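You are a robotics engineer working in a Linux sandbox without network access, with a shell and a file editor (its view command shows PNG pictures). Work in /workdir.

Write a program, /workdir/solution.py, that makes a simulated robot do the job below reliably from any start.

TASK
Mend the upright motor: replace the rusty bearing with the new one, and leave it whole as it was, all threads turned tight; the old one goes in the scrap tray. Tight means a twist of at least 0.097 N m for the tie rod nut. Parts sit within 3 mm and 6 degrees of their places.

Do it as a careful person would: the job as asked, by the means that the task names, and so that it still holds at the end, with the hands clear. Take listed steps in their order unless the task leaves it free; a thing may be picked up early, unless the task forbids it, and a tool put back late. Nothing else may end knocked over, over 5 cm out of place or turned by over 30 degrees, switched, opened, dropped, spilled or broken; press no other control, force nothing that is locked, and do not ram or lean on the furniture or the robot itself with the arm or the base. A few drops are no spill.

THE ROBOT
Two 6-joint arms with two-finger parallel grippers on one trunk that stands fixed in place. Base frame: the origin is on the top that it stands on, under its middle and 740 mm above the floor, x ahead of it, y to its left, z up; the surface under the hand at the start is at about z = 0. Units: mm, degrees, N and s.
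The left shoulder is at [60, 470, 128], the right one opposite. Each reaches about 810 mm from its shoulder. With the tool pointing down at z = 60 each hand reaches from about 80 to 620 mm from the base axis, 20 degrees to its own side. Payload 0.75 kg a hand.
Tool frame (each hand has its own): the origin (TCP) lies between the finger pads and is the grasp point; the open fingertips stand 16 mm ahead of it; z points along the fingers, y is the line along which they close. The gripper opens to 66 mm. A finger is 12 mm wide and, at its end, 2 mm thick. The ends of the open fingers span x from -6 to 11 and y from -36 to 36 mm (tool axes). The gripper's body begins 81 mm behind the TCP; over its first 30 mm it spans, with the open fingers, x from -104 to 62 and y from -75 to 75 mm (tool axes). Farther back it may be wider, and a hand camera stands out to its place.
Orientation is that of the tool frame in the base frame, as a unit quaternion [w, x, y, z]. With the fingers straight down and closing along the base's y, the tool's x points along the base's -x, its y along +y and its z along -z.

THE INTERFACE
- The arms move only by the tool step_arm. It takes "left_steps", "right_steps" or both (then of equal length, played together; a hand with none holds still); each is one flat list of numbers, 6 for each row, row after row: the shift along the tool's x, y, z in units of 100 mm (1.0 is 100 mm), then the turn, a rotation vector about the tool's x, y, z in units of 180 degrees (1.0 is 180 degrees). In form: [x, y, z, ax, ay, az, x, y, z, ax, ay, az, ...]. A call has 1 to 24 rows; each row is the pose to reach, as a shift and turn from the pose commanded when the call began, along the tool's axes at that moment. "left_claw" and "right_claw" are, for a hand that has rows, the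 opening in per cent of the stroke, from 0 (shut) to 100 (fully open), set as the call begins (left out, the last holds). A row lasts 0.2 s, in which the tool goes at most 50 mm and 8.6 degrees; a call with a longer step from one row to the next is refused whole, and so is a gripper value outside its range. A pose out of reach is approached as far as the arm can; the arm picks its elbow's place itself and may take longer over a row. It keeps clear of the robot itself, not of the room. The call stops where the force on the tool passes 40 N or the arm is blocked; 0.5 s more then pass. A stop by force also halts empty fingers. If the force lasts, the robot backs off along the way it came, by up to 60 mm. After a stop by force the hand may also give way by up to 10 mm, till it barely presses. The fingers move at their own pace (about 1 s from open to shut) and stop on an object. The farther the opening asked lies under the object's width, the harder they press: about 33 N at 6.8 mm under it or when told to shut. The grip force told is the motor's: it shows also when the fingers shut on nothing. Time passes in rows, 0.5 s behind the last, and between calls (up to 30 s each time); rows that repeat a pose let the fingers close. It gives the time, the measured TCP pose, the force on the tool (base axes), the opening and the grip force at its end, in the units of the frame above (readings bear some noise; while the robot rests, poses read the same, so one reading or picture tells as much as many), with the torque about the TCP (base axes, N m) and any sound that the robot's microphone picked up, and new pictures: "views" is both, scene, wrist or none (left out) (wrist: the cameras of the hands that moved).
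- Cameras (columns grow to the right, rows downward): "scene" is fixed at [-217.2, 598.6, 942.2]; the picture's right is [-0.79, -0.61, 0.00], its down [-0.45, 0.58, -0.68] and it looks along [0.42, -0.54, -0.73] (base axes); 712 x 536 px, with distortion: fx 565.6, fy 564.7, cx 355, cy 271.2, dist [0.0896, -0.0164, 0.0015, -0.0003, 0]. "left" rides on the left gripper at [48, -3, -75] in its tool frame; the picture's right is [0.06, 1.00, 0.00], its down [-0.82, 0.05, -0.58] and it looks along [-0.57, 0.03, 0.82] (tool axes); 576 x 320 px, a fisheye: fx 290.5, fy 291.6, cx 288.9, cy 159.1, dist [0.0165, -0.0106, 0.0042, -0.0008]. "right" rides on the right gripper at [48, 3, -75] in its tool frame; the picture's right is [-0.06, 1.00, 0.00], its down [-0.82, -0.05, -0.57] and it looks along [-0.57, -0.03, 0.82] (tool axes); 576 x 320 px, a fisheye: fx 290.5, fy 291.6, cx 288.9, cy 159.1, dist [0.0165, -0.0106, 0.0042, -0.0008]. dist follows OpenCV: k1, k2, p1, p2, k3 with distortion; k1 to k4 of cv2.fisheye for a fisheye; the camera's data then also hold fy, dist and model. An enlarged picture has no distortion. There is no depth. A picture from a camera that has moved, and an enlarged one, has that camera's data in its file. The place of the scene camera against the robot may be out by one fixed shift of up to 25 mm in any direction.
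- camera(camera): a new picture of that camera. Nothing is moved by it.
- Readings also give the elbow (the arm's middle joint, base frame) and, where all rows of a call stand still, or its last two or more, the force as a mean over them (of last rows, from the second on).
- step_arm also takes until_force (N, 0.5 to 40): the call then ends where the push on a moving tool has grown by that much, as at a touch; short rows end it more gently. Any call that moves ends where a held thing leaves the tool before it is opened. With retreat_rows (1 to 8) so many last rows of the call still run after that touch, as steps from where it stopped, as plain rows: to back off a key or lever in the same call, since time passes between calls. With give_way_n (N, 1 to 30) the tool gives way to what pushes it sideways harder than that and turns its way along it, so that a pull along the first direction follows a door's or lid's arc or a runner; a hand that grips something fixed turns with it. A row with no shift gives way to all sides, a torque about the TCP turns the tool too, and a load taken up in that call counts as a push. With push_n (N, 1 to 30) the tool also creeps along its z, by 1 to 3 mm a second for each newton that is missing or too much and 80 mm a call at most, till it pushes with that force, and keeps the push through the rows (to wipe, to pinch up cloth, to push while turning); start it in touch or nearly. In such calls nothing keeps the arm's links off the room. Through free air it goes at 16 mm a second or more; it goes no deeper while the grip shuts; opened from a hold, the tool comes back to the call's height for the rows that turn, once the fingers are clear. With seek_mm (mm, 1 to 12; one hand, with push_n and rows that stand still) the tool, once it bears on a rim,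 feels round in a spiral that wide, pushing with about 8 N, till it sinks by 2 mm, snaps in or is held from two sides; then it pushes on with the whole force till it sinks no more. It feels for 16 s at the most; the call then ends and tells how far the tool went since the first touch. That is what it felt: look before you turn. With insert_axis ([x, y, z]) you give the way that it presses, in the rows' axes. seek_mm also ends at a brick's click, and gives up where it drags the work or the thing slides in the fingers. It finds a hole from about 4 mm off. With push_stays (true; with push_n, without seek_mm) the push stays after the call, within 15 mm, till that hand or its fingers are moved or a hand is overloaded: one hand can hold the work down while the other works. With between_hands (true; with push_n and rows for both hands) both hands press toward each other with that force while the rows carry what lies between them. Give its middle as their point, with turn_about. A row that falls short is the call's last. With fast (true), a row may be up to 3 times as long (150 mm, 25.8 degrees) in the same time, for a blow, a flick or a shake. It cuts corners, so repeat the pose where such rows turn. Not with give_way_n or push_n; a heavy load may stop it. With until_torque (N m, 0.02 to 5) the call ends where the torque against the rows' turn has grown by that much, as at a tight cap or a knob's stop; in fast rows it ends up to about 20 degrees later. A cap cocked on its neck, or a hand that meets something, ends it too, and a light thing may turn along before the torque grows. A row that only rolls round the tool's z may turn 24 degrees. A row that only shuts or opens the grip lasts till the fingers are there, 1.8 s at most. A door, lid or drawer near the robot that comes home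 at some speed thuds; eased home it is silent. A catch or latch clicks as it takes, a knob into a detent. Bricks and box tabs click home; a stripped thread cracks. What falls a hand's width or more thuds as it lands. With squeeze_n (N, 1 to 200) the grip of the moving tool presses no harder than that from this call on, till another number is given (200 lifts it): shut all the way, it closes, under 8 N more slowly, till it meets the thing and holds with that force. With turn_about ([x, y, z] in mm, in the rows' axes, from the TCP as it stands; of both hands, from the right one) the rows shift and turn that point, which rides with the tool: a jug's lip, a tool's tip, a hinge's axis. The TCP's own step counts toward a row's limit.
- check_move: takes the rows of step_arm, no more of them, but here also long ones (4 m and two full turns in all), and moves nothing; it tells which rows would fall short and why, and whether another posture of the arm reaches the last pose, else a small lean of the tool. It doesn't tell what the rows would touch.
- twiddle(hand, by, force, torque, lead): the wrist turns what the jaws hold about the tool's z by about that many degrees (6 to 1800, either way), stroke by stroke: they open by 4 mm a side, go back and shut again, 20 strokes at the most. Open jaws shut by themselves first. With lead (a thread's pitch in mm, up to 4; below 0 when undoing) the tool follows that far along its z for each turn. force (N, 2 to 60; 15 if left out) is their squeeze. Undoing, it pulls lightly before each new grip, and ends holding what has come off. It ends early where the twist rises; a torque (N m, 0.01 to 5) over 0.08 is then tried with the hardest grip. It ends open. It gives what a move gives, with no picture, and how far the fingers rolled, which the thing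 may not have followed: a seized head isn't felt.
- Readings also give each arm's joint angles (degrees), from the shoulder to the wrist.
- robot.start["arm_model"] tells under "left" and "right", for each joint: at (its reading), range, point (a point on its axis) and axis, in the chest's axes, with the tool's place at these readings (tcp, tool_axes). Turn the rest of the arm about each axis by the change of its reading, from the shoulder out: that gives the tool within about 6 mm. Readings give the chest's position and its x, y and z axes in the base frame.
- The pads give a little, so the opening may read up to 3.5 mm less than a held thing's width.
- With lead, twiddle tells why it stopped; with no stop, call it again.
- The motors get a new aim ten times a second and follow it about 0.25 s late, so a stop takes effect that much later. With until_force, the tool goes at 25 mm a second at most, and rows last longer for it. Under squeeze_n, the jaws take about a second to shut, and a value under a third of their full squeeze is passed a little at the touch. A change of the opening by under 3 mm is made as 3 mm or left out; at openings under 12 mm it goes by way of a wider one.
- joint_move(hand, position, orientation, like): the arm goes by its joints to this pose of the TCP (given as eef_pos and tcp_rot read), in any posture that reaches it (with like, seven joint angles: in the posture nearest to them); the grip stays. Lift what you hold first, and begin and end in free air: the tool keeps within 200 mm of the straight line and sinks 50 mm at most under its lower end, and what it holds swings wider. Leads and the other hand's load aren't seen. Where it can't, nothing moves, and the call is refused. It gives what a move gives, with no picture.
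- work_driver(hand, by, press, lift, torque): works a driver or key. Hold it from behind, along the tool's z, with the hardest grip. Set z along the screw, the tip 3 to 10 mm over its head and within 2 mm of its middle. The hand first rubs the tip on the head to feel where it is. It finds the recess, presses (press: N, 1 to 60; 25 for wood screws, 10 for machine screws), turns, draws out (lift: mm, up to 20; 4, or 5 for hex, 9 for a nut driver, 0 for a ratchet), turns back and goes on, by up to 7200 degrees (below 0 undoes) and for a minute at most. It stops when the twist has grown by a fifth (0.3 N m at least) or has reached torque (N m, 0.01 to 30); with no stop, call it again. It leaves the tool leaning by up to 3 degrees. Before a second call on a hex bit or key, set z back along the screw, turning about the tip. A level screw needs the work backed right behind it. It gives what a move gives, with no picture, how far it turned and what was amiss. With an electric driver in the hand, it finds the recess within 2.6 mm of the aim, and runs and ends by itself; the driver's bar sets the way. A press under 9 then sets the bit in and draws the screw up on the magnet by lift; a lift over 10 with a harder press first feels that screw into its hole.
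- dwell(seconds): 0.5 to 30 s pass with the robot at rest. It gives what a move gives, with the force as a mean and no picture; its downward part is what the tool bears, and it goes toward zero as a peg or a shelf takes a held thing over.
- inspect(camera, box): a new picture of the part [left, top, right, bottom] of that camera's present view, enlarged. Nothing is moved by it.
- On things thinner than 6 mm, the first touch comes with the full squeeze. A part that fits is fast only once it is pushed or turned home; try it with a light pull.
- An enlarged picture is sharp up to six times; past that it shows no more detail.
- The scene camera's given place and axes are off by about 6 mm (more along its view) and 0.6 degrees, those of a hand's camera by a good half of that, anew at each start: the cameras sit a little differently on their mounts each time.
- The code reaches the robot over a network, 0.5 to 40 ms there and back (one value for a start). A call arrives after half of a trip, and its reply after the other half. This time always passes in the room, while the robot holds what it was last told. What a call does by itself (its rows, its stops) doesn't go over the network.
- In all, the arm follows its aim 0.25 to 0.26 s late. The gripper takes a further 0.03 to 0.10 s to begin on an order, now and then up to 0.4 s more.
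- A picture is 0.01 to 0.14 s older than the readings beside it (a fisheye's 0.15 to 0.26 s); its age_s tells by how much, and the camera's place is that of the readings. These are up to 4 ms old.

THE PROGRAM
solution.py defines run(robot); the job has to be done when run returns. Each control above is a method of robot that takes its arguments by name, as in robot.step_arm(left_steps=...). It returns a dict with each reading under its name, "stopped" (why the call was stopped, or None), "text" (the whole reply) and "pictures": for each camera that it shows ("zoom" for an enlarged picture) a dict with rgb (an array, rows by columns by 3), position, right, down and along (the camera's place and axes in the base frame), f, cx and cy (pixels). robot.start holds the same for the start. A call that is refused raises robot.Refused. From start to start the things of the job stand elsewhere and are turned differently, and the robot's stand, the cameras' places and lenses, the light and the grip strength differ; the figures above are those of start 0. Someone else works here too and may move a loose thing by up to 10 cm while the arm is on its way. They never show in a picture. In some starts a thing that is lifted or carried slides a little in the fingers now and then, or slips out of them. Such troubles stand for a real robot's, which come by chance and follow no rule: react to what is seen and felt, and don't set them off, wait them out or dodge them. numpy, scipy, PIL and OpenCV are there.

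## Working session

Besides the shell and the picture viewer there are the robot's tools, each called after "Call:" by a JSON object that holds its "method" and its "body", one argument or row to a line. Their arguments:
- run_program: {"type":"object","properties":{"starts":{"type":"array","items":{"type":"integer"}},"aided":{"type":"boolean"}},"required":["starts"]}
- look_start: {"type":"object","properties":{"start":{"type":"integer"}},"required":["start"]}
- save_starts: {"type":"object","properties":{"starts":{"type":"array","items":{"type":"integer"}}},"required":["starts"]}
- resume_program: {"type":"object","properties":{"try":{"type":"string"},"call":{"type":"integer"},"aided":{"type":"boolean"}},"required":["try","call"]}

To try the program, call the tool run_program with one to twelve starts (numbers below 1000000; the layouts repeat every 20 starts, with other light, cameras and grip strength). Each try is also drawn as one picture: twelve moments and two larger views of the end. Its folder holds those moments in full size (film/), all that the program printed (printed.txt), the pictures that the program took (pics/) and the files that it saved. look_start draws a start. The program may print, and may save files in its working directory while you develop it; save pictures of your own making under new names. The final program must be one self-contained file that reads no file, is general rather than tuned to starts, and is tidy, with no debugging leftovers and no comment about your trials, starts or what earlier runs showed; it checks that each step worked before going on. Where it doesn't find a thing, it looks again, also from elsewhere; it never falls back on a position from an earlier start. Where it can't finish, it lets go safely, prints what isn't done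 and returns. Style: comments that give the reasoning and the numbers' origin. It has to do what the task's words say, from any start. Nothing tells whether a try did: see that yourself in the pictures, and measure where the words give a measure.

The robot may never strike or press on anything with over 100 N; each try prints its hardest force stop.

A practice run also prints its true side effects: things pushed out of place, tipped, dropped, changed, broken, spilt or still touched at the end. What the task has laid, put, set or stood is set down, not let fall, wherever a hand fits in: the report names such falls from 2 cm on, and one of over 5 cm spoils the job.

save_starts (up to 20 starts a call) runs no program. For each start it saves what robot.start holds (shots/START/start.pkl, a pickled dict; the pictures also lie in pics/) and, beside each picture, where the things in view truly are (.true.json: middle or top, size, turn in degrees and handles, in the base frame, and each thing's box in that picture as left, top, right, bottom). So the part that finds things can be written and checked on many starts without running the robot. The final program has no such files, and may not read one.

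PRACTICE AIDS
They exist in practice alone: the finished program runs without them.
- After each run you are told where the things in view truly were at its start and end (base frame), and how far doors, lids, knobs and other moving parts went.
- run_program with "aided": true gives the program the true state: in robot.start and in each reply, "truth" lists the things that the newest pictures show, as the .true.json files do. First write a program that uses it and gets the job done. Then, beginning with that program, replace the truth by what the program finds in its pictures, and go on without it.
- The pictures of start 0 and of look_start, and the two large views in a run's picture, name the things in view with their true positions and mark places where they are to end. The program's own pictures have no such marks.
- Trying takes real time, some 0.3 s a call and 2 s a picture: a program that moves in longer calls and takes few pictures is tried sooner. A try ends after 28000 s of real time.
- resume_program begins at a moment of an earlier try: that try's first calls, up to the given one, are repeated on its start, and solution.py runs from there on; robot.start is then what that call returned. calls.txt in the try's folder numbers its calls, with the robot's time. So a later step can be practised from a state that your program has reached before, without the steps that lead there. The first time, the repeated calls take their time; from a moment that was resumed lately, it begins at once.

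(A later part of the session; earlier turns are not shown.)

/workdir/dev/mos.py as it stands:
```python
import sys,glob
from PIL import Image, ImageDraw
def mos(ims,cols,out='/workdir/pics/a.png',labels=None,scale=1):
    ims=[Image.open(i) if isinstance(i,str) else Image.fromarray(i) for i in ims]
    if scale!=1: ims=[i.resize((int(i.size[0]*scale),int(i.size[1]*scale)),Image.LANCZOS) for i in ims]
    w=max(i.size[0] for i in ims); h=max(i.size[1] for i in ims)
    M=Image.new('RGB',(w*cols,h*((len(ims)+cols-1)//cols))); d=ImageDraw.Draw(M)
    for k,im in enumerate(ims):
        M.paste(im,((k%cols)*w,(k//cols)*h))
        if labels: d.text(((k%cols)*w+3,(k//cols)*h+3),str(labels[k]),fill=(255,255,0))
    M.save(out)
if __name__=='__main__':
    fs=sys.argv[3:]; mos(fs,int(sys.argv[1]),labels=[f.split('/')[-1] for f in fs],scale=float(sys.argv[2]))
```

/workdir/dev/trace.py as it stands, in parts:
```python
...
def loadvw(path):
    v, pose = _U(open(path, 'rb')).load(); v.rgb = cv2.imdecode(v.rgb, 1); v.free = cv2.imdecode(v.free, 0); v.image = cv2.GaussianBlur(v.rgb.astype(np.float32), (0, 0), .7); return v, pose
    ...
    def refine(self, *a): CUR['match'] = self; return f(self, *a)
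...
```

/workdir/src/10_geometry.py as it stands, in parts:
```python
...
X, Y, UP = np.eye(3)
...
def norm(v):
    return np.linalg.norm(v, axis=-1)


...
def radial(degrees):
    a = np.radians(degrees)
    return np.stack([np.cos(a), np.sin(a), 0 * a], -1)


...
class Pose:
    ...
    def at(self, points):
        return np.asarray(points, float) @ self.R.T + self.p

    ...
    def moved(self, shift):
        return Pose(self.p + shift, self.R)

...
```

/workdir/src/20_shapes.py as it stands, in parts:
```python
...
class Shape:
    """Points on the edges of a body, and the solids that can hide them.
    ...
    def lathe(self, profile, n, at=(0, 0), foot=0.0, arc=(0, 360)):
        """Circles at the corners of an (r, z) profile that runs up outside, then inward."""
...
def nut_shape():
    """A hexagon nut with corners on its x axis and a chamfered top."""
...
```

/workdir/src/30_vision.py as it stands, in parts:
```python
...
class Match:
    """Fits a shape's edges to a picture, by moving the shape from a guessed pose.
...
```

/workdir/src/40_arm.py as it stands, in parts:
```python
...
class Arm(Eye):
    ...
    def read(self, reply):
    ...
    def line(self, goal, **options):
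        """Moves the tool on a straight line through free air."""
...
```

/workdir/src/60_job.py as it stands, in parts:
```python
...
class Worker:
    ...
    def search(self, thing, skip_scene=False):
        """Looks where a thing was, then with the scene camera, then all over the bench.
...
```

```bash
cd /workdir; cut -c1-200 runs/028_start0/log.txt | head -150
```

```text
==== STEP 0 find the motor #0
travel(left, <[285.  437.1 310. ] y180.0 t0.0>) -> None q[  8.2 -22.9  96.7   0.2 106.2   8.4] lag[-0.2  -0.82  0.23 -0.13 -0.4  -0.47] F[ 4. -3.  5.] w65.9 tip[284.  436.8 295.8] (2c 0.0s)
calibrate() -> None 0.84 [ 46.09   0.6  -70.3 ] (2c 0.2s)
travel(right, <[ 285.  -437.1  310. ] y180.0 t0.0>) -> None q[  8.7 -23.   97.1  -0.  105.7   8.8] lag[-0.7  -0.79 -0.23  0.02  0.07 -0.83] F[5. 2. 4.] w65.9 tip[ 284.5 -435.7  293.6] (2c 0.0s)
calibrate() -> None 0.89 [ 51.59   4.73 -75.73] (2c 0.2s)
> search(motor)  #8
 > spot(scene, motor)  #8
  candidates(., [-50, -520], [520, 520]) -> [[192.3 110.7   0. ]..7] [192. 111.] [  36. -387.] [146. -49.] [455. 194.] [106. 403.] v001 (0c 0.0s)
  match(., [192.3 110.7   0. ], [7.50..5]) -> fit(0.58/827 <[195.  106.7  -6.1] y-0.3 t0.3> d[ 3.  -4.3 -6.1  0.2  0.3 -0.3]) motor v002 (0c 2.3s)
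 < spot -> fit(0.58/827 <[195.  106.7  -6.1] y-0.3 t0.3> d[ 3.  -4.3 -6.1  0.2  0.3 -0.3])  (2c 2.4s)
< search -> [scene, fit(0.58/827 <[195.  106.7  -6.1] y-0.3 t0.3> d[ 3.  -4.3 -6.1  0.2  0.3 -0.3])]  (2c 2.4s)
> learn(left)  #10
 travel(left, <[282.9 135.2 289.1] y15.0 t15.0>) -> None q[  63.4    7.1   70.9  -14.8   98.8 -104.4] lag[ 0.24 -1.46  0.05 -0.05 -0.24  0.42] F[ 4. -8.  5.] w65.9 tip[287.9 136.8 272.7] (2c 0.0s)
 > spot(left, motor, [195.  106.7   0. ])  #12
  candidates(., [ 65.  -23.3], [325.  236.7]) -> [[204.4 102.8   0. ]] [204. 103.] v003 (0c 0.0s)
  match(., [204.4 102.8   0. ], [7.50..5]) -> fit(0.60/811 <[204.5 101.9  -1. ] y-0.9 t0.9> d[-1.  -1.4 -1.   0.4 -0.9 -0.9]) motor v004 (0c 2.1s)
 < spot -> fit(0.60/811 <[204.5 101.9  -1. ] y-0.9 t0.9> d[-1.  -1.4 -1.   0.4 -0.9 -0.9])  (3c 2.1s)
 fix(left, 3.00, 1.20) -> fit(0.47/639 <[195.7 107.3   0. ] y-0.3 t0.1> d[ 0.6 -0.1  0.2  0.1 -0.  -0.1]) v005 trim[-0.04  0.08 -0.05 -0.03 -0.02 -0.  ] (1c 0.3s)
 travel(left, <[133.9  98.1 233.4] y180.0 t15.0>) -> None q[71.4  6.3 82.4 13.  95.8 71.8] lag[ 0.19 -1.34 -0.02  0.07 -0.23 -0.63] F[ 2. -9.  3.] w65.9 tip[131.1  98.9 217.7] (2c 0.0s)
 fix(left, 3.00, 1.20) -> fit(0.53/556 <[198.2  99.   -0.4] y-0.3 t0.3> d[-0.8 -1.3 -0.6  0.3 -0.1 -0. ]) v006 trim[ 0.33  0.39  0.19 -0.18  0.03  0.02] (2c 0.3s)
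 travel(left, <[259.7  82.3 233.4] y-15.0 t15.0>) -> None q[  68.4    8.9   79.2  -12.8   82.9 -127.1] lag[-0.36 -0.65 -0.71 -0.37 -0.37 -0.52] F[-5.  7. -3.] w65.9 tip[261.6  79.3 216.8] (2c 0.0s)
 fix(left, 3.00, 1.20) -> fit(0.48/585 <[196.6  98.1  -0.2] y-0.3 t0.1> d[-0.7 -0.  -0.1 -0.1 -0.   0. ]) v007 trim[ 0.27 -0.09  0.01  0.07 -0.02  0.01] (2c 0.3s)
 travel(left, <[229.2 155.1 233.4] y60.0 t15.0>) -> None q[ 68.4   5.4  83.7 -13.   99.7 -53.9] lag[ 0.03 -1.45  0.03 -0.06  0.24  0.31] F[ 3. -8.  2.] w65.9 tip[231.6 158.3 217.6] (1c 0.0s)
 fix(left, 3.00, 1.20) -> fit(0.51/620 <[197.9  98.5   0. ] y-0.2 t0.1> d[-0.2 -0.2  0.1 -0.  -0.1  0.1]) v008 trim[ 0.18  0.11 -0.04  0.06  0.08 -0.03] (2c 0.3s)
 travel(left, <[134.8 115.1 233.4] y165.0 t15.0>) -> None q[71.5  5.8 83.2 11.2 99.2 56.3] lag[ 0.25 -0.12 -1.22  0.3   0.03  0.6 ] F[-2.  6. -2.] w65.9 tip[130.8 117.1 218. ] (1c 0.0s)
 fix(left, 3.00, 1.20) -> fit(0.53/570 <[197.1  98.7   0.1] y-0.3 t0.1> d[-0.1  0.2  0.  -0.1  0.  -0. ]) v009 trim[ 0.11  0.33  0.15 -0.16  0.01  0.06] (2c 0.3s)
< learn -> None err [-0.09 -0.22  0.18  1.06  0.22  0.74  0.    0.   -0.05] motor <[197.2  99.1   0. ] y-0.3 t0.0> (20c 4.4s)
> learn(right)  #30
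  travel(left, <[285.  437.1 310. ] y180.0 t0.0>) -> None q[  8.3 -22.5  96.3  -0.9 105.9   7.7] lag[-0.22 -0.87  0.38 -0.27 -0.28 -0.37] F[ 5. -2.  5.] w65.9 tip[285.2 436.7 296.2] (1c 0.0s)
 travel(right, <[197.8 -46.4 253.1] y-90.0 t5.0>) -> None q[ 70.9  14.8  66.2   1.5  94.7 -18.6] lag[ 0.14 -1.72 -0.17  0.05 -0.11 -0.59] F[ 4. 12.  4.] w65.9 tip[200.6 -45.9 235.1] (2c 0.1s)
 > spot(right, motor, [197.2  99.1   0. ])  #32
  candidates(., [ 67.2 -30.9], [327.2 229.1]) -> [[206.6 115.1   0. ]] [207. 115.] v010 (0c 0.0s)
  match(., [206.6 115.1   0. ], [7.50..5]) -> fit(0.65/835 <[204.5 112.4   6.8] y-4.6 t2.4> d[-0.7 -5.6  6.7  2.1  1.2 -4.6]) motor v011 (0c 2.3s)
 < spot -> fit(0.65/835 <[204.5 112.4   6.8] y-4.6 t2.4> d[-0.7 -5.6  6.7  2.1  1.2 -4.6])  (3c 2.3s)
 fix(right, 3.00, 1.20) -> fit(0.55/701 <[198.   98.9  -0.4] y-0.3 t0.0> d[ 0.4 -0.  -0.2 -0.  -0.  -0. ]) v012 trim[-0.    0.03  0.02 -0.02 -0.01  0.01] (1c 0.3s)
 travel(right, <[178.9  12.6 200.5] y-105.0 t5.0>) -> None q[75.5 25.  60.5  1.2 88.4  4.7] lag[ 0.03 -2.16  0.24  0.24 -0.64  0.14] F[ 4. 12.  3.] w65.9 tip[180.3  13.2 183. ] (1c 0.0s)
 fix(right, 3.00, 1.20) -> fit(0.58/659 <[196.6  98.6   0.4] y-0.3 t0.1> d[-0.7 -0.1  0.6 -0.1  0.  -0.1]) v013 trim[ 0.23  0.08 -0.25  0.04 -0.    0.04] (2c 0.3s)
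 travel(right, <[201.9  10.8 200.5] y-90.0 t5.0>) -> None q[ 72.3  25.4  58.9   3.   88.9 -12.8] lag[-0.19 -0.41 -1.08  0.16  0.07 -0.54] F[-3. -9. -3.] w65.9 tip[202.3  11.8 188.1] (1c 0.0s)
 fix(right, 3.00, 1.20) -> fit(0.59/685 <[197.3  99.6   0.2] y-0.3 t0.1> d[-0.   0.2  0.   0.1 -0.  -0. ]) v014 trim[ 0.11 -0.11 -0.2  -0.02  0.    0.03] (2c 0.3s)
 travel(right, <[186.  122.5 241.9] y105.0 t35.0>) -> None q[ 71.7  32.1  46.6  20.9  69.9 149.3] lag[-0.36 -0.7  -0.47  0.15 -0.47  0.54] F[-1. -6. -2.] w65.9 tip[182.3 132.1 232.4] (2c 0.0s)
 fix(right, 3.00, 1.20) -> fit(0.52/560 <[194.4  99.4   0.8] y-0.2 t0.6> d[0.9 0.2 0.8 0.  0.6 0.1]) v015 trim[-0.18 -0.12 -0.57 -0.04 -0.45 -0.06] (2c 0.3s)
< learn -> None err [ 0.09  0.34 -0.32 -1.52  1.65 -4.53 -3.82  1.26  0.19] motor <[197.2  99.1   0. ] y-0.3 t0.0> (16c 3.7s)
   TRUE ribbed end shield [200.0, 100.0, 139.0] [156.0, 112.0, 28.0] yaw -90.0 tilt 0
   TRUE new bearing [27.0, -95.0, 6.0] [35.0, 35.0, 11.0] yaw -101.0 tilt 0
   TRUE tie rod nut [200.0, 168.0, 142.0] [15.0, 13.0, 11.0] yaw -90.0 tilt 0
   TRUE tie rod nut [200.0, 32.0, 142.0] [15.0, 13.0, 11.0] yaw -90.0 tilt 0
CHECKPOINT 1 call 48 t 74.8
==== STEP 1 find the scrap tray #48
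> find(scrap tray)  #48
 > search(scrap tray)  #48
  > spot(scene, scrap tray)  #48
   candidates(., [-50, -520], [520, 520]) -> [[ 208.5 -160.3    0. ]] [ 209. -160.] v016 (0c 0.0s)
   match(., [ 208.5 -160.3    0. ], [5.80..5]) -> fit(0.54/158 <[ 208.  -156.8    0.4] y127.2 t0.2> d[-0.5  3.5  0.4  0.1  0.2  7.2]) scrap tray v017 (0c 0.6s)
  < spot -> fit(0.54/158 <[ 208.  -156.8    0.4] y127.2 t0.2> d[-0.5  3.5  0.4  0.1  0.2  7.2])  (2c 0.6s)
 < search -> [scene, fit(0.54/158 <[ 208.  -156.8    0.4] y127.2 t0.2> d[-0.5  3.5  0.4  0.1  0.2  7.2])]  (2c 0.6s)
   TRUE ribbed end shield [200.0, 100.0, 139.0] [156.0, 112.0, 28.0] yaw -90.0 tilt 0
   TRUE new bearing [27.0, -95.0, 6.0] [35.0, 35.0, 11.0] yaw -101.0 tilt 0
   TRUE tie rod nut [200.0, 168.0, 142.0] [15.0, 13.0, 11.0] yaw -90.0 tilt 0
   TRUE tie rod nut [200.0, 32.0, 142.0] [15.0, 13.0, 11.0] yaw -90.0 tilt 0
CHECKPOINT 2 call 52 t 76.4
==== STEP 2 find the new bearing #52
> find(new bearing)  #52
 > search(new bearing)  #52
  > spot(scene, new bearing)  #52
   candidates(., [-50, -520], [520, 520]) -> [[123.7 173.4   0. ]..85] [124. 173.] [269.  95.] [271. 172.] [200. -83.] [ 224. -241.] v018 (0c 0.1s)
   match(., [ 506.5 -356.5    0. ], [2.38..5]) -> fit(0.11/26 <[ 511.7 -352.9    1.8] y-0.0 t1.3> d[ 5.1  3.7  1.8 -1.1 -0.7 -0. ]) new bearing v019 (0c 0.2s)
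   match(., [206.1 309.1   0. ], [2.38..5]) -> fit(0.07/16 <[203.4 302.8   2. ] y-0.0 t0.5> d[-2.7 -6.3  2.  -0.1 -0.5 -0. ]) new bearing v020 (0c 0.2s)
   match(., [ 501.4 -322.2    0. ], [2.38..5]) -> fit(0.10/24 <[ 497.8 -324.4   -1.1] y-0.0 t0.1> d[-3.6 -2.2 -1.1  0.1 -0.1  0. ]) new bearing v021 (0c 0.2s)
   match(., [ 377.2 -228.4    0. ], [2.38..5]) -> fit(0.13/31 <[ 379.6 -226.5    0.3] y-0.0 t0.9> d[ 2.4  2.   0.3 -0.7 -0.5 -0. ]) new bearing v022 (0c 0.2s)
  travel(right, <[ 173.6 -206.7  207.5] y-105.0 t15.0>) -> None q[ 67.5  -3.9 100.   -0.5  97.3  -3. ] lag[-0.37 -0.36  0.27  0.13 -0.39  0.02] F[0. 0. 3.] w65.9 tip[ 171.  -209.8  191.4] (2c 0.0s)
  > spot(right, new bearing)  #59
   candidates(., [-50, -520], [520, 520]) -> [[268.2  22.6   0. ]..13] [268.  23.] [122.  23.] [206. -81.] [ 140. -130.] [ 215. -228.] v023 (0c 0.1s)
   match(., [ 140.2 -129.6    0. ], [2.38..5]) -> fit(0.05/13 <[ 139.6 -129.2   -0.6] y0.0 t0.1> d[-0.5  0.4 -0.6 -0.  -0.1 -0. ]) new bearing v024 (0c 0.2s)
   match(., [ 214.9 -228.4    0. ], [2.38..5]) -> fit(0.07/17 <[ 213.4 -226.6    1.3] y-0.0 t0.3> d[-1.6  1.8  1.3  0.1 -0.3  0. ]) new bearing v025 (0c 0.2s)
  travel(right, <[204.7 -63.8 183.6] y-90.0 t5.0>) -> None q[ 70.2  16.6  75.9  -0.2  90.1 -14.8] lag[ 0.11 -0.22 -0.42  0.11 -0.01  0.04] F[1. 1. 4.] w65.9 tip[206.3 -67.8 169.7] (1c 0.0s)
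  > spot(right, new bearing)  #64
   candidates(., [-50, -520], [520, 520]) -> [[ 22.3 -95.3   0. ]..33] [ 22. -95.] [191. 196.] [269.  25.] [188. 166.] [219. 217.] v026 (0c 0.1s)
   match(., [ 22.3 -95.3   0. ], [2.38..5]) -> fit(0.68/161 <[ 22.2 -95.    0.3] y-0.0 t0.2> d[-0.1  0.3  0.3 -0.  -0.2 -0. ]) new bearing v027 (0c 0.2s)
  < spot -> fit(0.68/161 <[ 22.2 -95.    0.3] y-0.0 t0.2> d[-0.1  0.3  0.3 -0.  -0.2 -0. ])  (3c 0.3s)
 < search -> [right, fit(0.68/161 <[ 22.2 -95.    0.3] y-0.0 t0.2> d[-0.1  0.3  0.3 -0.  -0.2 -0. ])]  (15c 1.7s)
   TRUE ribbed end shield [200.0, 100.0, 139.0] [156.0, 112.0, 28.0] yaw -90.0 tilt 0
   TRUE new bearing [27.0, -95.0, 6.0] [35.0, 35.0, 11.0] yaw -101.0 tilt 0
   TRUE tie rod nut [200.0, 168.0, 142.0] [15.0, 13.0, 11.0] yaw -90.0 tilt 0
   TRUE tie rod nut [200.0, 32.0, 142.0] [15.0, 13.0, 11.0] yaw -90.0 tilt 0
CHECKPOINT 3 call 69 t 89.0
==== STEP 3 take the first nut off #69
> find(first nut)  #69
wrench(first nut) -> [left, <[197.5 167.1 155. ] y119.7 t0.0>]  (0c 0.0s)
 travel(right, <[ 285.  -437.1  310. ] y180.0 t0.0>) -> None q[  8.  -22.7  97.1   1.5 103.8  12.2] lag[-0.55 -0.46 -0.43  0.22  0.12  0.25] F[4. 1. 4.] w65.9 tip[ 284.7 -436.3  293.1] (1c 0.0s)
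travel(left, <[197.5 167.1 215. ] y119.7 t0.0>) -> None q[65.4 -4.5 98.2 -1.  86.4  4.7] lag[ 0.32 -1.28  0.06 -0.11 -0.09 -0.08] F[ 4. -6.  3.] w65.9 tip[198.9 167.4 196.8] (2c 0.1s)
> free_spot(first nut, left, <[ 0.  0. 19.] y120.0 t0.0>)  #71
  travel(left, <[161.2 348.  106.2] y135.0 t15.0>) -> None q[ 49.2 -22.6 138.2  -0.1  79.3   2.5] lag[ 0.11  0.29 -0.13  0.08  0.01  0.06] F[-0. -2.  3.] w65.9 tip[158.  351.8  90.1] (1c 0.0s)
 bare([210. 300.   0.], 32.50) -> True v028 (3c 0.1s)
< free_spot -> [<[210. 300.   0.] y0.0 t0.0>..24]  (3c 0.9s)
 travel(left, <[197.5 167.1 185. ] y-0.3 t0.0>) -> None q[  65.8   -4.3  103.6   -1.3   80.6 -115.1] lag[ 0.35 -0.02 -1.38  0.05  0.05 -0.43] F[-2.  6. -2.] w25.9 tip[197.1 168.4 167.9] (1c 0.0s)
  fix(left) -> fit(0.48/227 <[196.9  98.9   0.4] y-0.3 t0.2> d[ 0.5  0.2  0.2 -0.1  0.2 -0. ]) v029 trim[-0.14 -0.07 -0.21  0.07 -0.12  0.02] (2c 0.3s)
  match(., [197.5 167.1 136. ], [0.30..5], None) -> fit(0.51/56 <[197.1 166.9 135.6] y29.4 t0.4> d[-0.4 -0.2 -0.4 -0.1  0.5  9.4]) first nut v030 (0c 0.2s)
 check(left, first nut) -> True <[197.1 166.9 135.6] y29.4 t0.0> (3c 0.5s)
 settle(<[197.1 166.9 154.6] y-30.6 t0.0>, [0, 0, 12.00]) -> True gap[ 0.69  0.1  -0.07 -0.11  0.33 -0.24] (3c 0.0s)
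grip_nut(left, <[197.5 167.1 155. ] y119.7 t0.0>, first nut, 1) -> 312.89 q[  65.9   -3.2  107.8   -1.4   75.  -145.3] lag[ 0.16 -1.07 -0.71  0.29  0.09 -0.61] F[ 2. -4. -0.] w12.2 tip[197.2 167.1 139
shift([0. 0. 1.]) -> None q[  65.9   -3.2  107.8   -1.4   75.  -145.3] lag[ 0.16 -1.11 -0.86  0.29  0.28 -0.61] F[ 3. -4. -5.] w12.2 tip[197.2 167.1 139.5] (1c 0.0s)
turn_nut(left, first nut, 312.89) -> None tw 0.10 w 12.2 q6 166.4 z 136.65 (1c 0.0s)
  fix(left) -> fit(0.44/136 <[197.1  99.6  -0.3] y-0.2 t0.1> d[-0.2  0.3 -0.2  0.1 -0.   0.1]) v031 trim[ 0.02 -0.28 -0.04 -0.   -0.09 -0.02] (2c 0.3s)
  match(., [197.5 167.1 136.6], [0.30..5], None) -> fit(0.46/43 <[197.  167.1 136.7] y41.4 t0.8> d[-0.5 -0.   0.   0.1  0.7 21.4]) first nut v032 (0c 0.3s)
 check(left, first nut) -> True <[197.  167.1 136.7] y-18.6 t0.0> (3c 0.5s)
 settle(<[197.  167.1 155.7] y-18.6 t0.0>, [0, 0, 12.00]) -> True gap[-0.17 -0.27  1.18 -0.32 -0.1   0.09] (3c 0.0s)
grip_nut(left, <[197.5 167.1 155. ] y119.7 t0.0>, first nut, 1) -> 301.31 q[  65.6   -2.9  107.7   -0.9   75.2 -134.1] lag[-0.27 -0.37 -0.65 -0.    0.08 -0.2 ] F[-1.  1.  2.] w12.2 tip[197.1 166.7 138
shift([0. 0. 1.]) -> None q[  65.6   -2.9  107.7   -0.9   75.2 -134.1] lag[-0.25 -0.45 -0.75 -0.04  0.21 -0.19] F[-2.  0. -2.] w12.2 tip[197.1 166.7 138.5] (1c 0.0s)
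turn_nut(left, first nut, 301.31) -> None tw 0.14 w 12.2 q6 166.1 z 137.74 (1c 0.0s)
  fix(left) -> fit(0.45/133 <[197.3  98.7   0.2] y-0.2 t0.2> d[-0.5  0.2  0.2 -0.1 -0.1  0. ]) v033 trim[ 0.24 -0.26 -0.09  0.09  0.04 -0.06] (2c 0.3s)
  match(., [197.5 167.1 137.7], [0.30..5], None) -> fit(0.46/43 <[197.  167.1 137.8] y41.2 t1.0> d[-0.5 -0.   0.   0.5  0.9  1.2]) first nut v034 (0c 0.3s)
 check(left, first nut) -> True <[197.  167.1 137.8] y-78.8 t0.0> (3c 0.6s)
 settle(<[197.  167.1 156.8] y-18.8 t0.0>, [0, 0, 12.00]) -> True gap[ 0.4  -0.37 -1.02  0.07  0.28  0.08] (4c 0.0s)
grip_nut(left, <[197.5 167.1 155. ] y119.7 t0.0>, first nut, 1) -> 301.19 q[  65.9   -3.6  107.9   -1.2   74.9 -134. ] lag[ 0.2  -0.97 -0.32  0.01  0.23 -0.24] F[ 3. -6.  1.] w12.2 tip[197.2 166.9 141
shift([0. 0. 1.]) -> None q[  65.9   -3.6  107.9   -1.2   74.9 -134. ] lag[ 0.2  -1.02 -0.47  0.02  0.42 -0.24] F[ 4. -6. -0.] w12.2 tip[197.2 166.9 141.8] (1c 0.0s)
turn_nut(left, first nut, 301.19) -> None tw 0.10 w 12.2 q6 166.3 z 138.82 (1c 0.0s)
  fix(left) -> fit(0.44/138 <[197.2  99.   -0.2] y-0.3 t0.1> d[ 0.4 -0.4 -0.2  0.1  0.1 -0. ]) v035 trim[ 0.05 -0.07 -0.02  0.05 -0.05 -0.05] (2c 0.3s)
  match(., [197.5 167.1 138.8], [0.30..5], None) -> fit(0.46/44 <[197.  167.  138.8] y-18.8 t0.9> d[ -0.4  -0.1   0.    0.2   0.7 -18.8]) first nut v036 (0c 0.3s)
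 check(left, first nut) -> True <[197.  167.  138.8] y-138.8 t0.0> (3c 0.6s)
 settle(<[197.  167.  157.8] y-18.8 t0.0>, [0, 0, 12.00]) -> True gap[ 0.73 -0.56 -0.85  0.39  0.47 -1.26] (0c 0.0s)
grip_nut(left, <[197.5 167.1 155. ] y119.7 t0.0>, first nut, 1) -> 299.67 q[  65.9   -3.8  107.9   -1.2   75.1 -132.7] lag[ 0.12 -0.9  -0.45 -0.08  0.25  0.03] F[ 1. -3. -0.] w12.2 tip[196.  167.3 142
shift([0. 0. 1.]) -> None q[  65.9   -3.8  107.9   -1.2   75.1 -132.7] lag[ 0.12 -0.94 -0.59 -0.08  0.44  0.03] F[ 0. -3. -2.] w12.2 tip[196.  167.3 142.7] (1c 0.0s)
turn_nut(left, first nut, 299.67) -> None tw 0.14 w 12.2 q6 166.4 z 139.87 (1c 0.0s)
  fix(left) -> fit(0.45/141 <[197.2  99.    0.1] y-0.3 t0.0> d[-0.1 -0.   0.1  0.  -0.   0. ]) v037 trim[ 0.11 -0.03 -0.06  0.04 -0.04 -0.07] (2c 0.3s)
  match(., [197.5 167.1 139.9], [0.30..5], None) -> fit(0.45/42 <[197.1 167.  140. ] y-18.7 t1.0> d[ -0.4  -0.    0.1   0.1   0.7 -18.7]) first nut v038 (0c 0.2s)
 check(left, first nut) -> True <[197.1 167.  140. ] y161.3 t0.0> (3c 0.6s)
 settle(<[197.1 167.  159. ] y-18.7 t0.0>, [0, 0, 12.00]) -> True gap[ 0.53  0.33 -1.05  0.76  0.67 -0.09] (1c 0.0s)
grip_nut(left, <[197.5 167.1 155. ] y119.7 t0.0>, first nut, 1) -> 300.89 q[  66.    -3.9  107.8   -1.3   75.2 -133.6] lag[ 0.1  -0.78 -0.5   0.   -0.04 -0.3 ] F[ 1. -2. -0.] w12.2 tip[196.6 167.4 144
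shift([0. 0. 1.]) -> None q[  66.    -3.9  107.8   -1.3   75.2 -133.6] lag[ 0.1  -0.82 -0.65  0.    0.15 -0.31] F[ 2. -0. -0.] w12.2 tip[196.6 167.4 144. ] (1c 0.0s)
turn_nut(left, first nut, 300.89) -> None tw 0.13 w 12.2 q6 166.1 z 141.02 (1c 0.0s)
  fix(left) -> fit(0.44/147 <[197.3  99.2  -0.2] y-0.4 t0.0> d[ 0.1 -0.1 -0.2  0.  -0.  -0.1]) v039 trim[-0.01 -0.06  0.06  0.01 -0.02  0.01] (2c 0.3s)
  match(., [197.5 167.1 141. ], [0.30..5], None) -> fit(0.46/43 <[197. 167. 141.] y40.9 t0.9> d[-0.4 -0.1  0.   0.2  0.8 20.9]) first nut v040 (0c 0.3s)
 check(left, first nut) -> True <[197. 167. 141.] y100.9 t0.0> (3c 0.6s)
 settle(<[197. 167. 160.] y-19.1 t0.0>, [0, 0, 12.00]) -> True gap[ 0.62  0.13 -0.95  0.79  0.65 -1.29] (0c 0.0s)
grip_nut(left, <[197.5 167.1 155. ] y119.7 t0.0>, first nut, 1) -> 299.88 q[  66.    -4.   107.7   -1.4   75.2 -132.7] lag[ 0.06 -0.74 -0.58  0.07  0.15 -0.18] F[ 1. -2.  1.] w12.2 tip[196.6 167.1 145
shift([0. 0. 1.]) -> None q[  66.    -4.   107.7   -1.4   75.2 -132.7] lag[ 0.06 -0.78 -0.73  0.07  0.34 -0.18] F[ 2. -2. -2.] w12.2 tip[196.6 167.1 145. ] (1c 0.0s)
turn_nut(left, first nut, 299.88) -> None tw 0.12 w 12.2 q6 166.4 z 142.06 (1c 0.0s)
  fix(left) -> fit(0.46/160 <[196.9  98.9   0.2] y-0.3 t0.1> d[ 0.  -0.2  0.2 -0.   0.1 -0. ]) v041 trim[ 0.03  0.04 -0.07  0.03 -0.08  0.05] (2c 0.3s)
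  match(., [197.5 167.1 142.1], [0.30..5], None) -> fit(0.47/44 <[197. 167. 142.] y41.4 t0.8> d[-0.4 -0.  -0.   0.2  0.8  1.4]) first nut v042 (0c 0.3s)
 check(left, first nut) -> True <[197. 167. 142.] y41.4 t0.0> (3c 0.6s)
 settle(<[197. 167. 161.] y-18.6 t0.0>, [0, 0, 12.00]) -> True gap[ 0.13  0.55 -0.01 -0.   -0.06  0.15] (2c 0.0s)
grip_nut(left, <[197.5 167.1 155. ] y119.7 t0.0>, first nut, 1) -> 301.35 q[  65.6   -3.2  106.7   -0.9   76.5 -134.1] lag[-0.15 -0.27 -1.01 -0.01 -0.11 -0.22] F[-3.  7. -1.] w12.2 tip[196.9 167.3 145
shift([0. 0. 1.]) -> None q[  65.6   -3.2  106.7   -0.9   76.6 -134.2] lag[-0.15 -0.34 -1.11 -0.    0.   -0.17] F[-2.  5. -2.] w12.2 tip[196.9 167.4 145.2] (1c 0.0s)
turn_nut(left, first nut, 301.35) -> None tw 0.09 w 12.2 q6 166.5 z 143.07 (1c 0.0s)
  fix(left) -> fit(0.43/143 <[197.4  98.9   0.1] y-0.2 t0.1> d[-0.1  0.2  0.  -0.1 -0.   0.1]) v043 trim[ 0.07  0.01 -0.06  0.09 -0.04 -0.03] (2c 0.3s)
  match(., [197.5 167.1 143.1], [0.30..5], None) -> fit(0.47/45 <[196.9 167.1 142.9] y42.1 t0.9> d[-0.5 -0.  -0.1  0.4  0.8  2.1]) first nut v044 (0c 0.3s)
 check(left, first nut) -> True <[196.9 167.1 142.9] y-17.9 t0.0> (3c 0.6s)
 settle(<[196.9 167.1 161.9] y-17.9 t0.0>, [0, 0, 12.00]) -> True gap[-0.54  0.46 -0.16 -0.34 -0.42 -0.44] (1c 0.0s)
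grip_nut(left, <[197.5 167.1 155. ] y119.7 t0.0>, first nut, 1) -> 300.40 q[  65.4   -3.   106.3   -0.6   77.  -133.3] lag[ 0.03 -0.48 -0.77  0.01 -0.05 -0.07] F[-1.  2.  0.] w12.2 tip[197.3 167.1 146
shift([0. 0. 1.]) -> None q[  65.4   -3.   106.3   -0.6   77.  -133.3] lag[ 0.03 -0.52 -0.92  0.01  0.14 -0.07] F[-2.  3. -4.] w12.2 tip[197.3 167.1 146.1] (1c 0.0s)
```

```bash
cd /workdir; cut -c1-260 runs/028_start0/log.txt | sed -n 150,178p; echo ...; cut -c1-260 runs/028_start0/log.txt | tail -28
```

```text
shift([0. 0. 1.]) -> None q[  65.4   -3.   106.3   -0.6   77.  -133.3] lag[ 0.03 -0.52 -0.92  0.01  0.14 -0.07] F[-2.  3. -4.] w12.2 tip[197.3 167.1 146.1] (1c 0.0s)
turn_nut(left, first nut, 300.40) -> None tw 0.11 w 12.2 q6 166.1 z 143.50 (1c 0.0s)
  fix(left) -> fit(0.46/148 <[197.2  99.4   0.1] y-0.2 t0.0> d[-0.1  0.4  0.1  0.  -0.   0. ]) v045 trim[ 0.13 -0.22 -0.15  0.09 -0.01 -0.06] (2c 0.3s)
  match(., [197.5 167.1 143.5], [0.30..5], None) -> fit(0.46/44 <[197.  166.8 143. ] y41.5 t1.0> d[-0.4 -0.3 -0.5  0.4  0.9  1.5]) first nut v046 (0c 0.3s)
 check(left, first nut) -> True <[197.  166.8 143. ] y-78.5 t0.0> (3c 0.6s)
 settle(<[197.  166.8 162. ] y-18.5 t0.0>, [0, 0, 12.00]) -> True gap[-0.34 -0.05 -0.98  0.16  0.3   0.2 ] (1c 0.0s)
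grip_nut(left, <[197.5 167.1 155. ] y119.7 t0.0>, first nut, 1) -> 301.12 q[  65.8   -3.6  106.9   -1.1   76.3 -133.8] lag[ 0.27 -1.11 -0.15 -0.01 -0.15 -0.31] F[ 2. -4. -1.] w12.2 tip[196.8 167.  146.8] (6c 0.6s)
shift([0. 0. 1.]) -> None q[  65.8   -3.7  106.9   -1.1   76.4 -133.9] lag[ 0.26 -1.11 -0.34  0.02 -0.05 -0.21] F[ 2. -4.  0.] w12.2 tip[196.6 167.5 146.8] (1c 0.0s)
turn_nut(left, first nut, 301.12) -> None tw 0.11 w 12.2 q6 166.3 z 143.50 (1c 0.0s)
> lift(left, first nut)  #162
 shift([ 0.   0.  21.5]) -> None q[ 65.9  -4.5 104.5  -1.2  80.4 166.5] lag[ 0.19 -0.93 -1.33  0.09  0.06  0.38] F[ 1.  0. -5.] w12.2 tip[195.  170.9 164.2] foot<[195.1 170.1 160. ] y-137.2 t1.1> (1c 0.0s)
 check_hold(left) -> None v047 0.46 held [ 0.13  0.02 20.05] [   1.3   -0.7 -120.3] d[-0.1  0.5  0.6  0.9 -0.3 -1.1] q[ 65.9  -4.6 104.4  -1.2  80.4 166.6] lag[ 0.16 -0.9  -1.28  0.13  0.03  0.37] F[0] w12.2 tip[195.  170.8 164.6] foot<[195.  170.8 160.6] y-13
> carry(left, [<[210. 300.   0.] y0.0 t0.0>..24], 30)  #165
 travel(left, <[210.4 299.6  50. ] y134.7 t1.2>) -> None q[ 48.8 -12.  139.8  -0.9  53.4   2.6] lag[-0.21  0.16 -0.08  0.08 -0.21 -0.46] F[ 1. -2.  3.] w12.2 tip[209.2 299.3  34. ] foot<[209.  299.5  30. ] y75.1 t0.1> (2c 0.1s)
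< carry -> <[210. 300.   0.] y75.0 t0.0>  (2c 0.1s)
> set_down(left, <[210. 300.   0.] y75.0 t0.0>)  #167
 check_hold(left) -> None v048 0.48 held [ 0.07  0.01 20.09] [   1.3   -0.7 -120.3] d[-0.3 -0.  -0.8  0.   0.  -0. ] q[ 48.8 -11.9 139.9  -0.9  53.2   2.6] lag[-0.24  0.07 -0.19  0.05 -0.02 -0.47] F[0] w12.2 tip[208.9 299.3  33.2] foot<[208.8 299.4  29.1] y75.
 shift([-0.  -0.  -8.4]) -> None q[ 48.3  -6.9 142.4  -1.   45.8   1.9] lag[-0.15  0.28  0.21 -0.03 -0.77 -0.11] F[-2.  0. 13.] w12.2 tip[211.  300.4   3.3] foot<[210.9 300.5  -0.8] y74.8 t0.2> (1c 0.0s)
 > release(left)  #171
   TRUE ribbed end shield [200.0, 100.0, 139.0] [156.0, 112.0, 28.0] yaw -90.0 tilt 0
   TRUE new bearing [27.0, -95.0, 6.0] [35.0, 35.0, 11.0] yaw -101.0 tilt 0
   TRUE tie rod nut [213.0, 302.0, 6.0] [15.0, 13.0, 11.0] yaw -45.0 tilt 0
   TRUE tie rod nut [200.0, 32.0, 142.0] [15.0, 13.0, 11.0] yaw -90.0 tilt 0
CHECKPOINT 4 call 176 t 244.4
==== STEP 4 take the second nut off #176
> find(second nut)  #176
wrench(second nut) -> [left, <[196.9  31.1 155. ] y89.7 t0.0>]  (0c 0.0s)
travel(left, <[196.9  31.1 215. ] y89.7 t0.0>) -> None q[ 72.6  20.2  64.7  -1.2  94.8 -18.3] lag[ 0.36  0.09 -1.68  0.03  0.25 -0.43] F[-3. 11. -5.] w25.9 tip[197.4  33.3 200.4] (1c 0.0s)
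> free_spot(second nut, left, <[ 0.  0. 19.] y90.0 t0.0>)  #177
...
  match(., [196.9  31.1 142.3], [0.30..5], None) -> fit(0.39/37 <[196.4  31.  142.3] y34.6 t1.2> d[-0.3 -0.1 -0.1  0.3  0.8 14.6]) second nut v063 (0c 0.3s)
 check(left, second nut) -> True <[196.4  31.  142.3] y-25.4 t0.0> (3c 0.6s)
 settle(<[196.4  31.  161.3] y-25.4 t0.0>, [0, 0, 12.00]) -> True gap[-0.49  0.41  0.74  0.12 -0.66 -1.47] (0c 0.0s)
grip_nut(left, <[196.9  31.1 155. ] y89.7 t0.0>, second nut, 1) -> 299.54 q[  72.4   20.9   74.4   -0.3   84.6 -132.4] lag[-0.02 -0.59 -0.87 -0.11  0.1  -0.12] F[-2.  4. -1.] w12.2 tip[196.7  31.  144.4] (5c 0.6s)
shift([0. 0. 1.]) -> None q[  72.4   20.9   74.4   -0.3   84.7 -132.4] lag[-0.02 -0.63 -1.01 -0.11  0.24 -0.13] F[-2.  2. -1.] w12.2 tip[196.7  31.  144.4] (1c 0.0s)
turn_nut(left, second nut, 299.54) -> None tw 0.09 w 12.2 q6 166.1 z 143.29 (1c 0.0s)
  fix(left) -> fit(0.52/299 <[196.9  99.2  -0.1] y-0.3 t0.1> d[ 0.   0.2 -0.2 -0.   0.1  0. ]) v064 trim[ 0.01 -0.15 -0.02  0.07 -0.07  0.02] (2c 0.3s)
  match(., [196.9  31.1 143.3], [0.30..5], None) -> fit(0.38/36 <[196.4  31.  143.3] y34.9 t1.1> d[-0.4 -0.2 -0.   0.3  0.8 14.9]) second nut v065 (0c 0.3s)
 check(left, second nut) -> True <[196.4  31.  143.3] y-85.1 t0.0> (3c 0.6s)
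 settle(<[196.4  31.  162.3] y-25.1 t0.0>, [0, 0, 12.00]) -> True gap[-0.61 -0.54  0.77 -0.16 -0.62  0.1 ] (0c 0.0s)
grip_nut(left, <[196.9  31.1 155. ] y89.7 t0.0>, second nut, 1) -> 300.94 q[  72.4   20.8   74.3   -0.4   84.8 -133.7] lag[-0.05 -0.59 -0.88 -0.02  0.14 -0.24] F[-0.  3.  0.] w12.2 tip[196.9  30.7 145.5] (5c 0.7s)
shift([0. 0. 1.]) -> None q[  72.4   20.8   74.3   -0.4   84.8 -133.7] lag[-0.05 -0.6  -1.05 -0.02  0.32 -0.24] F[-0.  2. -1.] w12.2 tip[196.9  30.7 145.5] (1c 0.0s)
turn_nut(left, second nut, 300.94) -> None tw 0.09 w 12.2 q6 166.4 z 143.50 (1c 0.0s)
> lift(left, second nut)  #260
 shift([ 0.   0.  21.5]) -> None q[ 72.4  20.8  70.5  -0.4  89.1 166.7] lag[-0.03 -0.72 -1.18 -0.02 -0.    0.28] F[-2.  8. -4.] w12.2 tip[196.9  31.8 165.3] foot<[196.1  31.7 162.9] y-143.9 t0.5> (1c 0.0s)
 check_hold(left) -> None v066 0.48 held [-0.55  0.07 18.43] [   0.3   -0.5 -120. ] d[ 0.7  0.6  0.2  0.4  0.8 -0.9] q[ 72.4  20.8  70.5  -0.4  89.2 166.8] lag[-0.04 -0.72 -1.16  0.01 -0.03  0.19] F[0] w12.2 tip[196.9  31.8 165.5] foot<[196.7  32.4 163.1] y-14
> carry(left, [<[130. 260.   0.] y0.0 t0.0>..24], 30)  #263
 travel(left, <[130.2 260.4  48.4] y60.0 t0.5>) -> None q[ 71.6 -13.4 141.7  -1.2  52.  -49.3] lag[ 0.03  0.15 -0.32  0.    0.11  0.11] F[ 1. -1.  4.] w12.2 tip[130.5 260.5  31.9] foot<[130.2 260.   29.4] y-0.2 t0.0> (2c 0.1s)
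< carry -> <[130. 260.   0.] y0.0 t0.0>  (2c 0.1s)
> set_down(left, <[130. 260.   0.] y0.0 t0.0>)  #265
 check_hold(left) -> None v067 0.36 held [-0.68  0.04 18.63] [  -0.2   -0.1 -119.9] d[-0.2  0.2 -1.3  0.5 -0.2 -0. ] q[ 71.6 -13.3 141.9  -1.2  51.7 -49.3] lag[ 0.03  0.06 -0.5   0.    0.4   0.11] F[0] w12.2 tip[130.4 260.8  30.8] foot<[130.1 260.2  28.1] y-0.
 shift([-0. -0. -8.]) -> None q[ 71.5  -8.5 144.5  -1.   43.7 -49.3] lag[-0.49  0.2  -0.01  0.31 -0.17 -0.74] F[-1. -1.  6.] w12.2 tip[130.5 259.3   1.7] foot<[130.2 258.6  -0.9] y0.0 t0.1> (1c 0.0s)
 > release(left)  #269
   TRUE ribbed end shield [200.0, 100.0, 139.0] [156.0, 112.0, 28.0] yaw -90.0 tilt 0
   TRUE new bearing [27.0, -95.0, 6.0] [35.0, 35.0, 11.0] yaw -101.0 tilt 0
   TRUE tie rod nut [213.0, 302.0, 6.0] [15.0, 13.0, 11.0] yaw -45.0 tilt 0
   TRUE tie rod nut [133.0, 261.0, 6.0] [15.0, 13.0, 11.0] yaw -60.0 tilt 0
travel(left, <[285.  437.1 310. ] y180.0 t0.0>) -> None q[  7.8 -22.2  96.4  -1.  105.8   6.9] lag[ 0.06 -0.04 -0.98  0.1  -0.18  0.61] F[-4. -0. -5.] w65.9 tip[286.2 438.9 293.9] (2c 0.0s)
```

```bash
cd /workdir; R=runs/028_start0; python3 dev/mos.py 3 1 $R/v030*.jpg $R/v063*.jpg $R/v047*.jpg $R/v048*.jpg $R/v066*.jpg $R/v067*.jpg; python3 -c "
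from PIL import Image; print(Image.open('pics/a.png').size)"
```

```text
(1728, 1152)
```

View /workdir/pics/a.png

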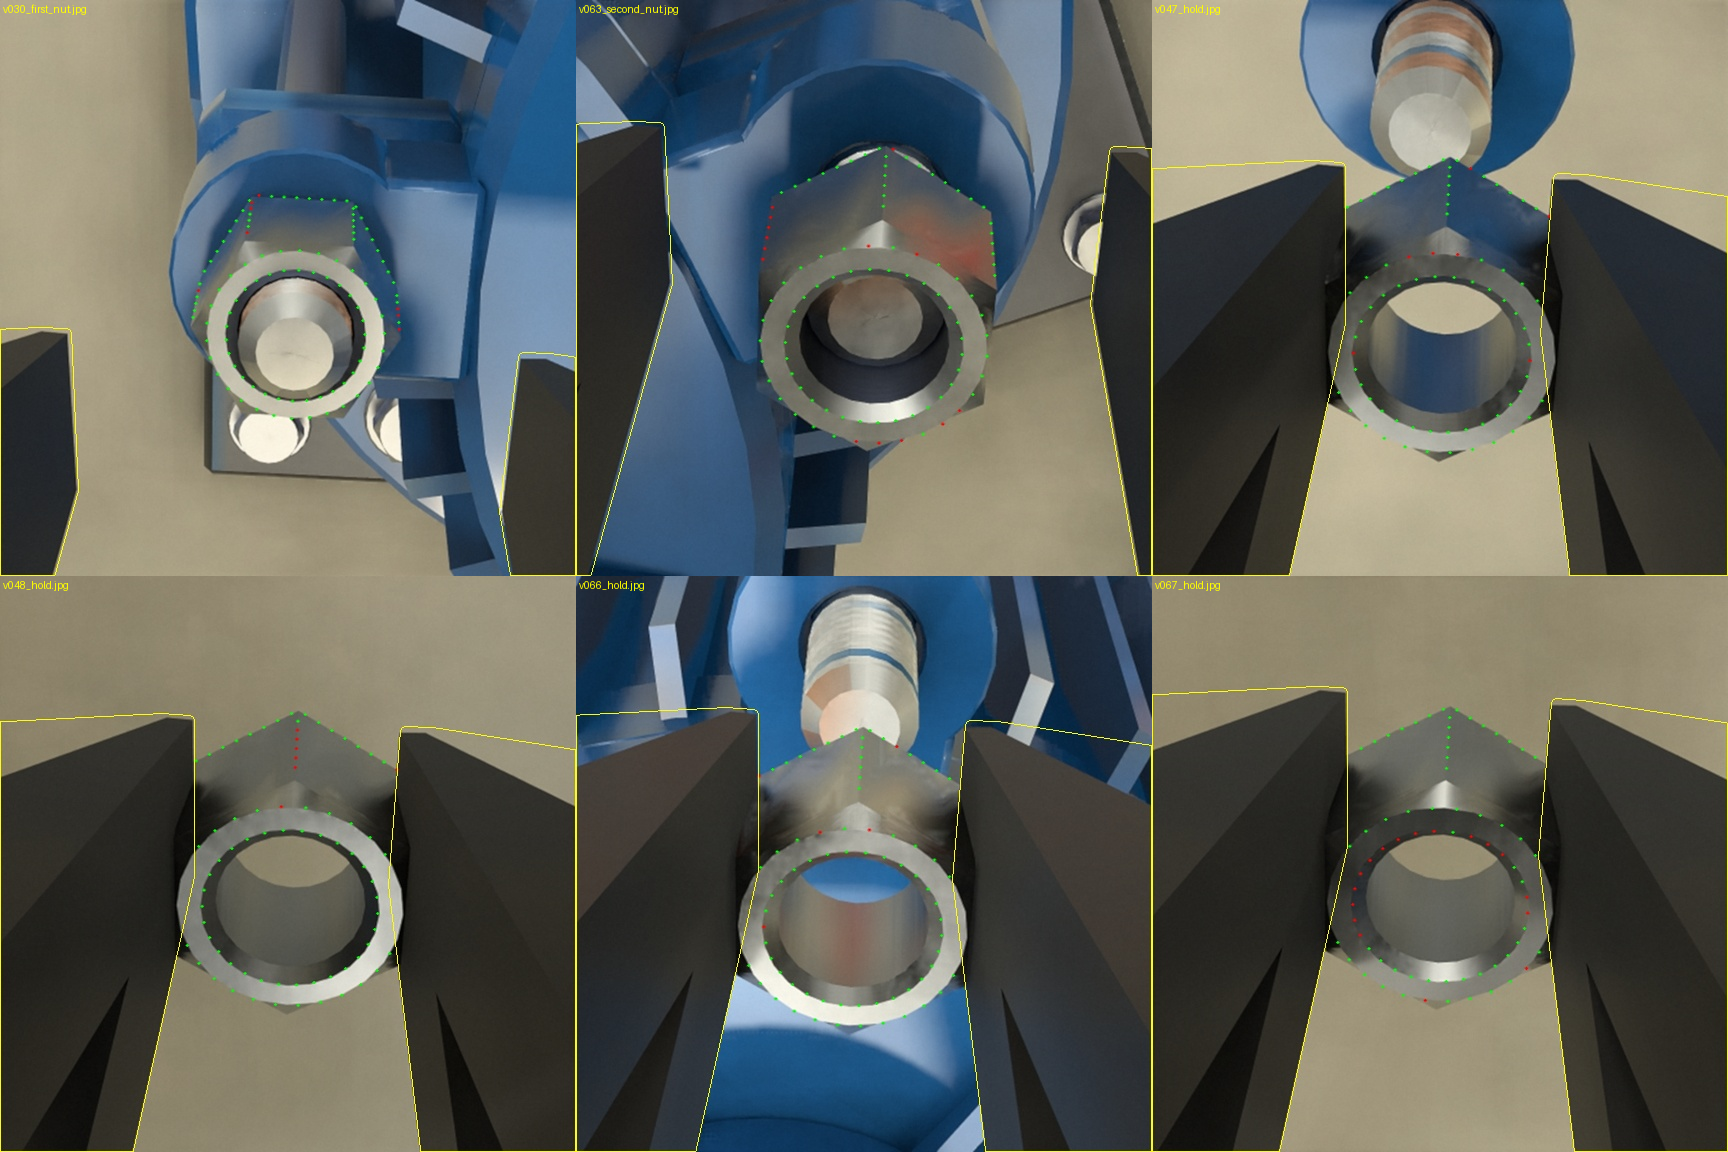

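```bash
cd /workdir; cat > /tmp/t.py <<'E'
exec(open('/workdir/dev/lib.py').read()); exec(open('/workdir/dev/trace.py').read())
import glob, copy
def shrink(v,k):
    w=copy.copy(v); w.rgb=cv2.resize(v.rgb,None,fx=k,fy=k,interpolation=cv2.INTER_AREA); w.free=cv2.resize(v.free,None,fx=k,fy=k,interpolation=cv2.INTER_NEAREST)
    w.f=v.f*k; w.middle=(v.middle+.5)*k-.5; w.size=np.array(w.rgb.shape[1::-1]); w.image=cv2.GaussianBlur(w.rgb.astype(np.float32),(0,0),.7); w._edge_maps=None; return w
def nut2():
    s = Shape()
    s.lathe([(7, 10), (6.35, 10.9), (4.95, 10.9), (4.2, 10.1), (4.2, 5)], 30)
    for yaw in range(0, 360, 60):
        a, face, b = radial(yaw + np.array([0.0, 30, 60]))
        s.line(7.5 * a, 7.5 * b, face, face, 8)
        s.line(7.5 * a + UP, 7.5 * a + 9 * UP, face, radial(yaw - 30.0), 6)
    s.cylinders.append((0, 0, 6.3, 0, 10))
    return s
fs=sorted(glob.glob('runs/028_start0/v*nut.vw')+glob.glob('runs/028_start0/v*hold.vw'))
for f in fs[::2]+fs[-2:]:
    v,p=loadvw(f); out=[]
    for k in (1,.5,.35):
        w=shrink(v,k)
        for sh in (nut_shape(),):
            m=Match(w,sh,p,p.at(5*UP),[.3,.3,3,.7,.7,8]).refine()
            # false: displaced 12 mm
            bad=max(Match(w,sh,p.moved(d),p.at(5*UP)+d,[1.5,1.5,2,1,1,8]).search().refine().score for d in (10*X,-10*X,10*Y,-10*Y))
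            out.append('%.2f/%.2f z%.2f'%(m.score,bad,m.pose.p[2]-p.p[2]))
    print(f.split('/')[-1],v.f[0]/norm(v.camera.p-p.p),out)
E
python3 /tmp/t.py
```

```text
v030_first_nut.vw 12.630793066467884 ['0.51/0.16 z-0.13', '0.62/0.16 z-0.10', '0.63/0.30 z-0.14']
v034_first_nut.vw 16.05663050991688 ['0.46/0.11 z-0.12', '0.64/0.13 z-0.08', '0.67/0.36 z-0.11']
v038_first_nut.vw 16.053151489185687 ['0.45/0.12 z-0.05', '0.62/0.12 z-0.19', '0.66/0.29 z-0.21']
v042_first_nut.vw 16.02182207977162 ['0.47/0.12 z-0.05', '0.64/0.15 z-0.17', '0.69/0.32 z-0.19']
v046_first_nut.vw 15.975002578841554 ['0.46/0.13 z-0.04', '0.63/0.16 z-0.07', '0.67/0.43 z-0.11']
v048_hold.vw 15.966766843948058 ['0.48/0.09 z-0.01', '0.65/0.20 z-0.05', '0.69/0.69 z-0.05']
v053_second_nut.vw 16.074608539505135 ['0.39/0.08 z-0.06', '0.53/0.14 z-0.05', '0.57/0.34 z-0.06']
v057_second_nut.vw 16.02928981653186 ['0.38/0.11 z-0.01', '0.51/0.21 z-0.06', '0.55/0.32 z-0.08']
v061_second_nut.vw 16.095841963525526 ['0.39/0.09 z0.00', '0.55/0.17 z-0.01', '0.59/0.32 z0.01']
v065_second_nut.vw 16.157012767955564 ['0.39/0.08 z0.03', '0.54/0.15 z0.00', '0.58/0.16 z0.03']
v067_hold.vw 15.938555882561857 ['0.36/0.07 z0.02', '0.45/0.18 z-0.02', '0.47/0.16 z-0.02']
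v066_hold.vw 16.197343618775264 ['0.48/0.20 z-0.01', '0.65/0.19 z-0.02', '0.68/0.21 z-0.04']
v067_hold.vw 15.938555882561857 ['0.36/0.07 z0.02', '0.45/0.18 z-0.02', '0.47/0.16 z-0.02']
```

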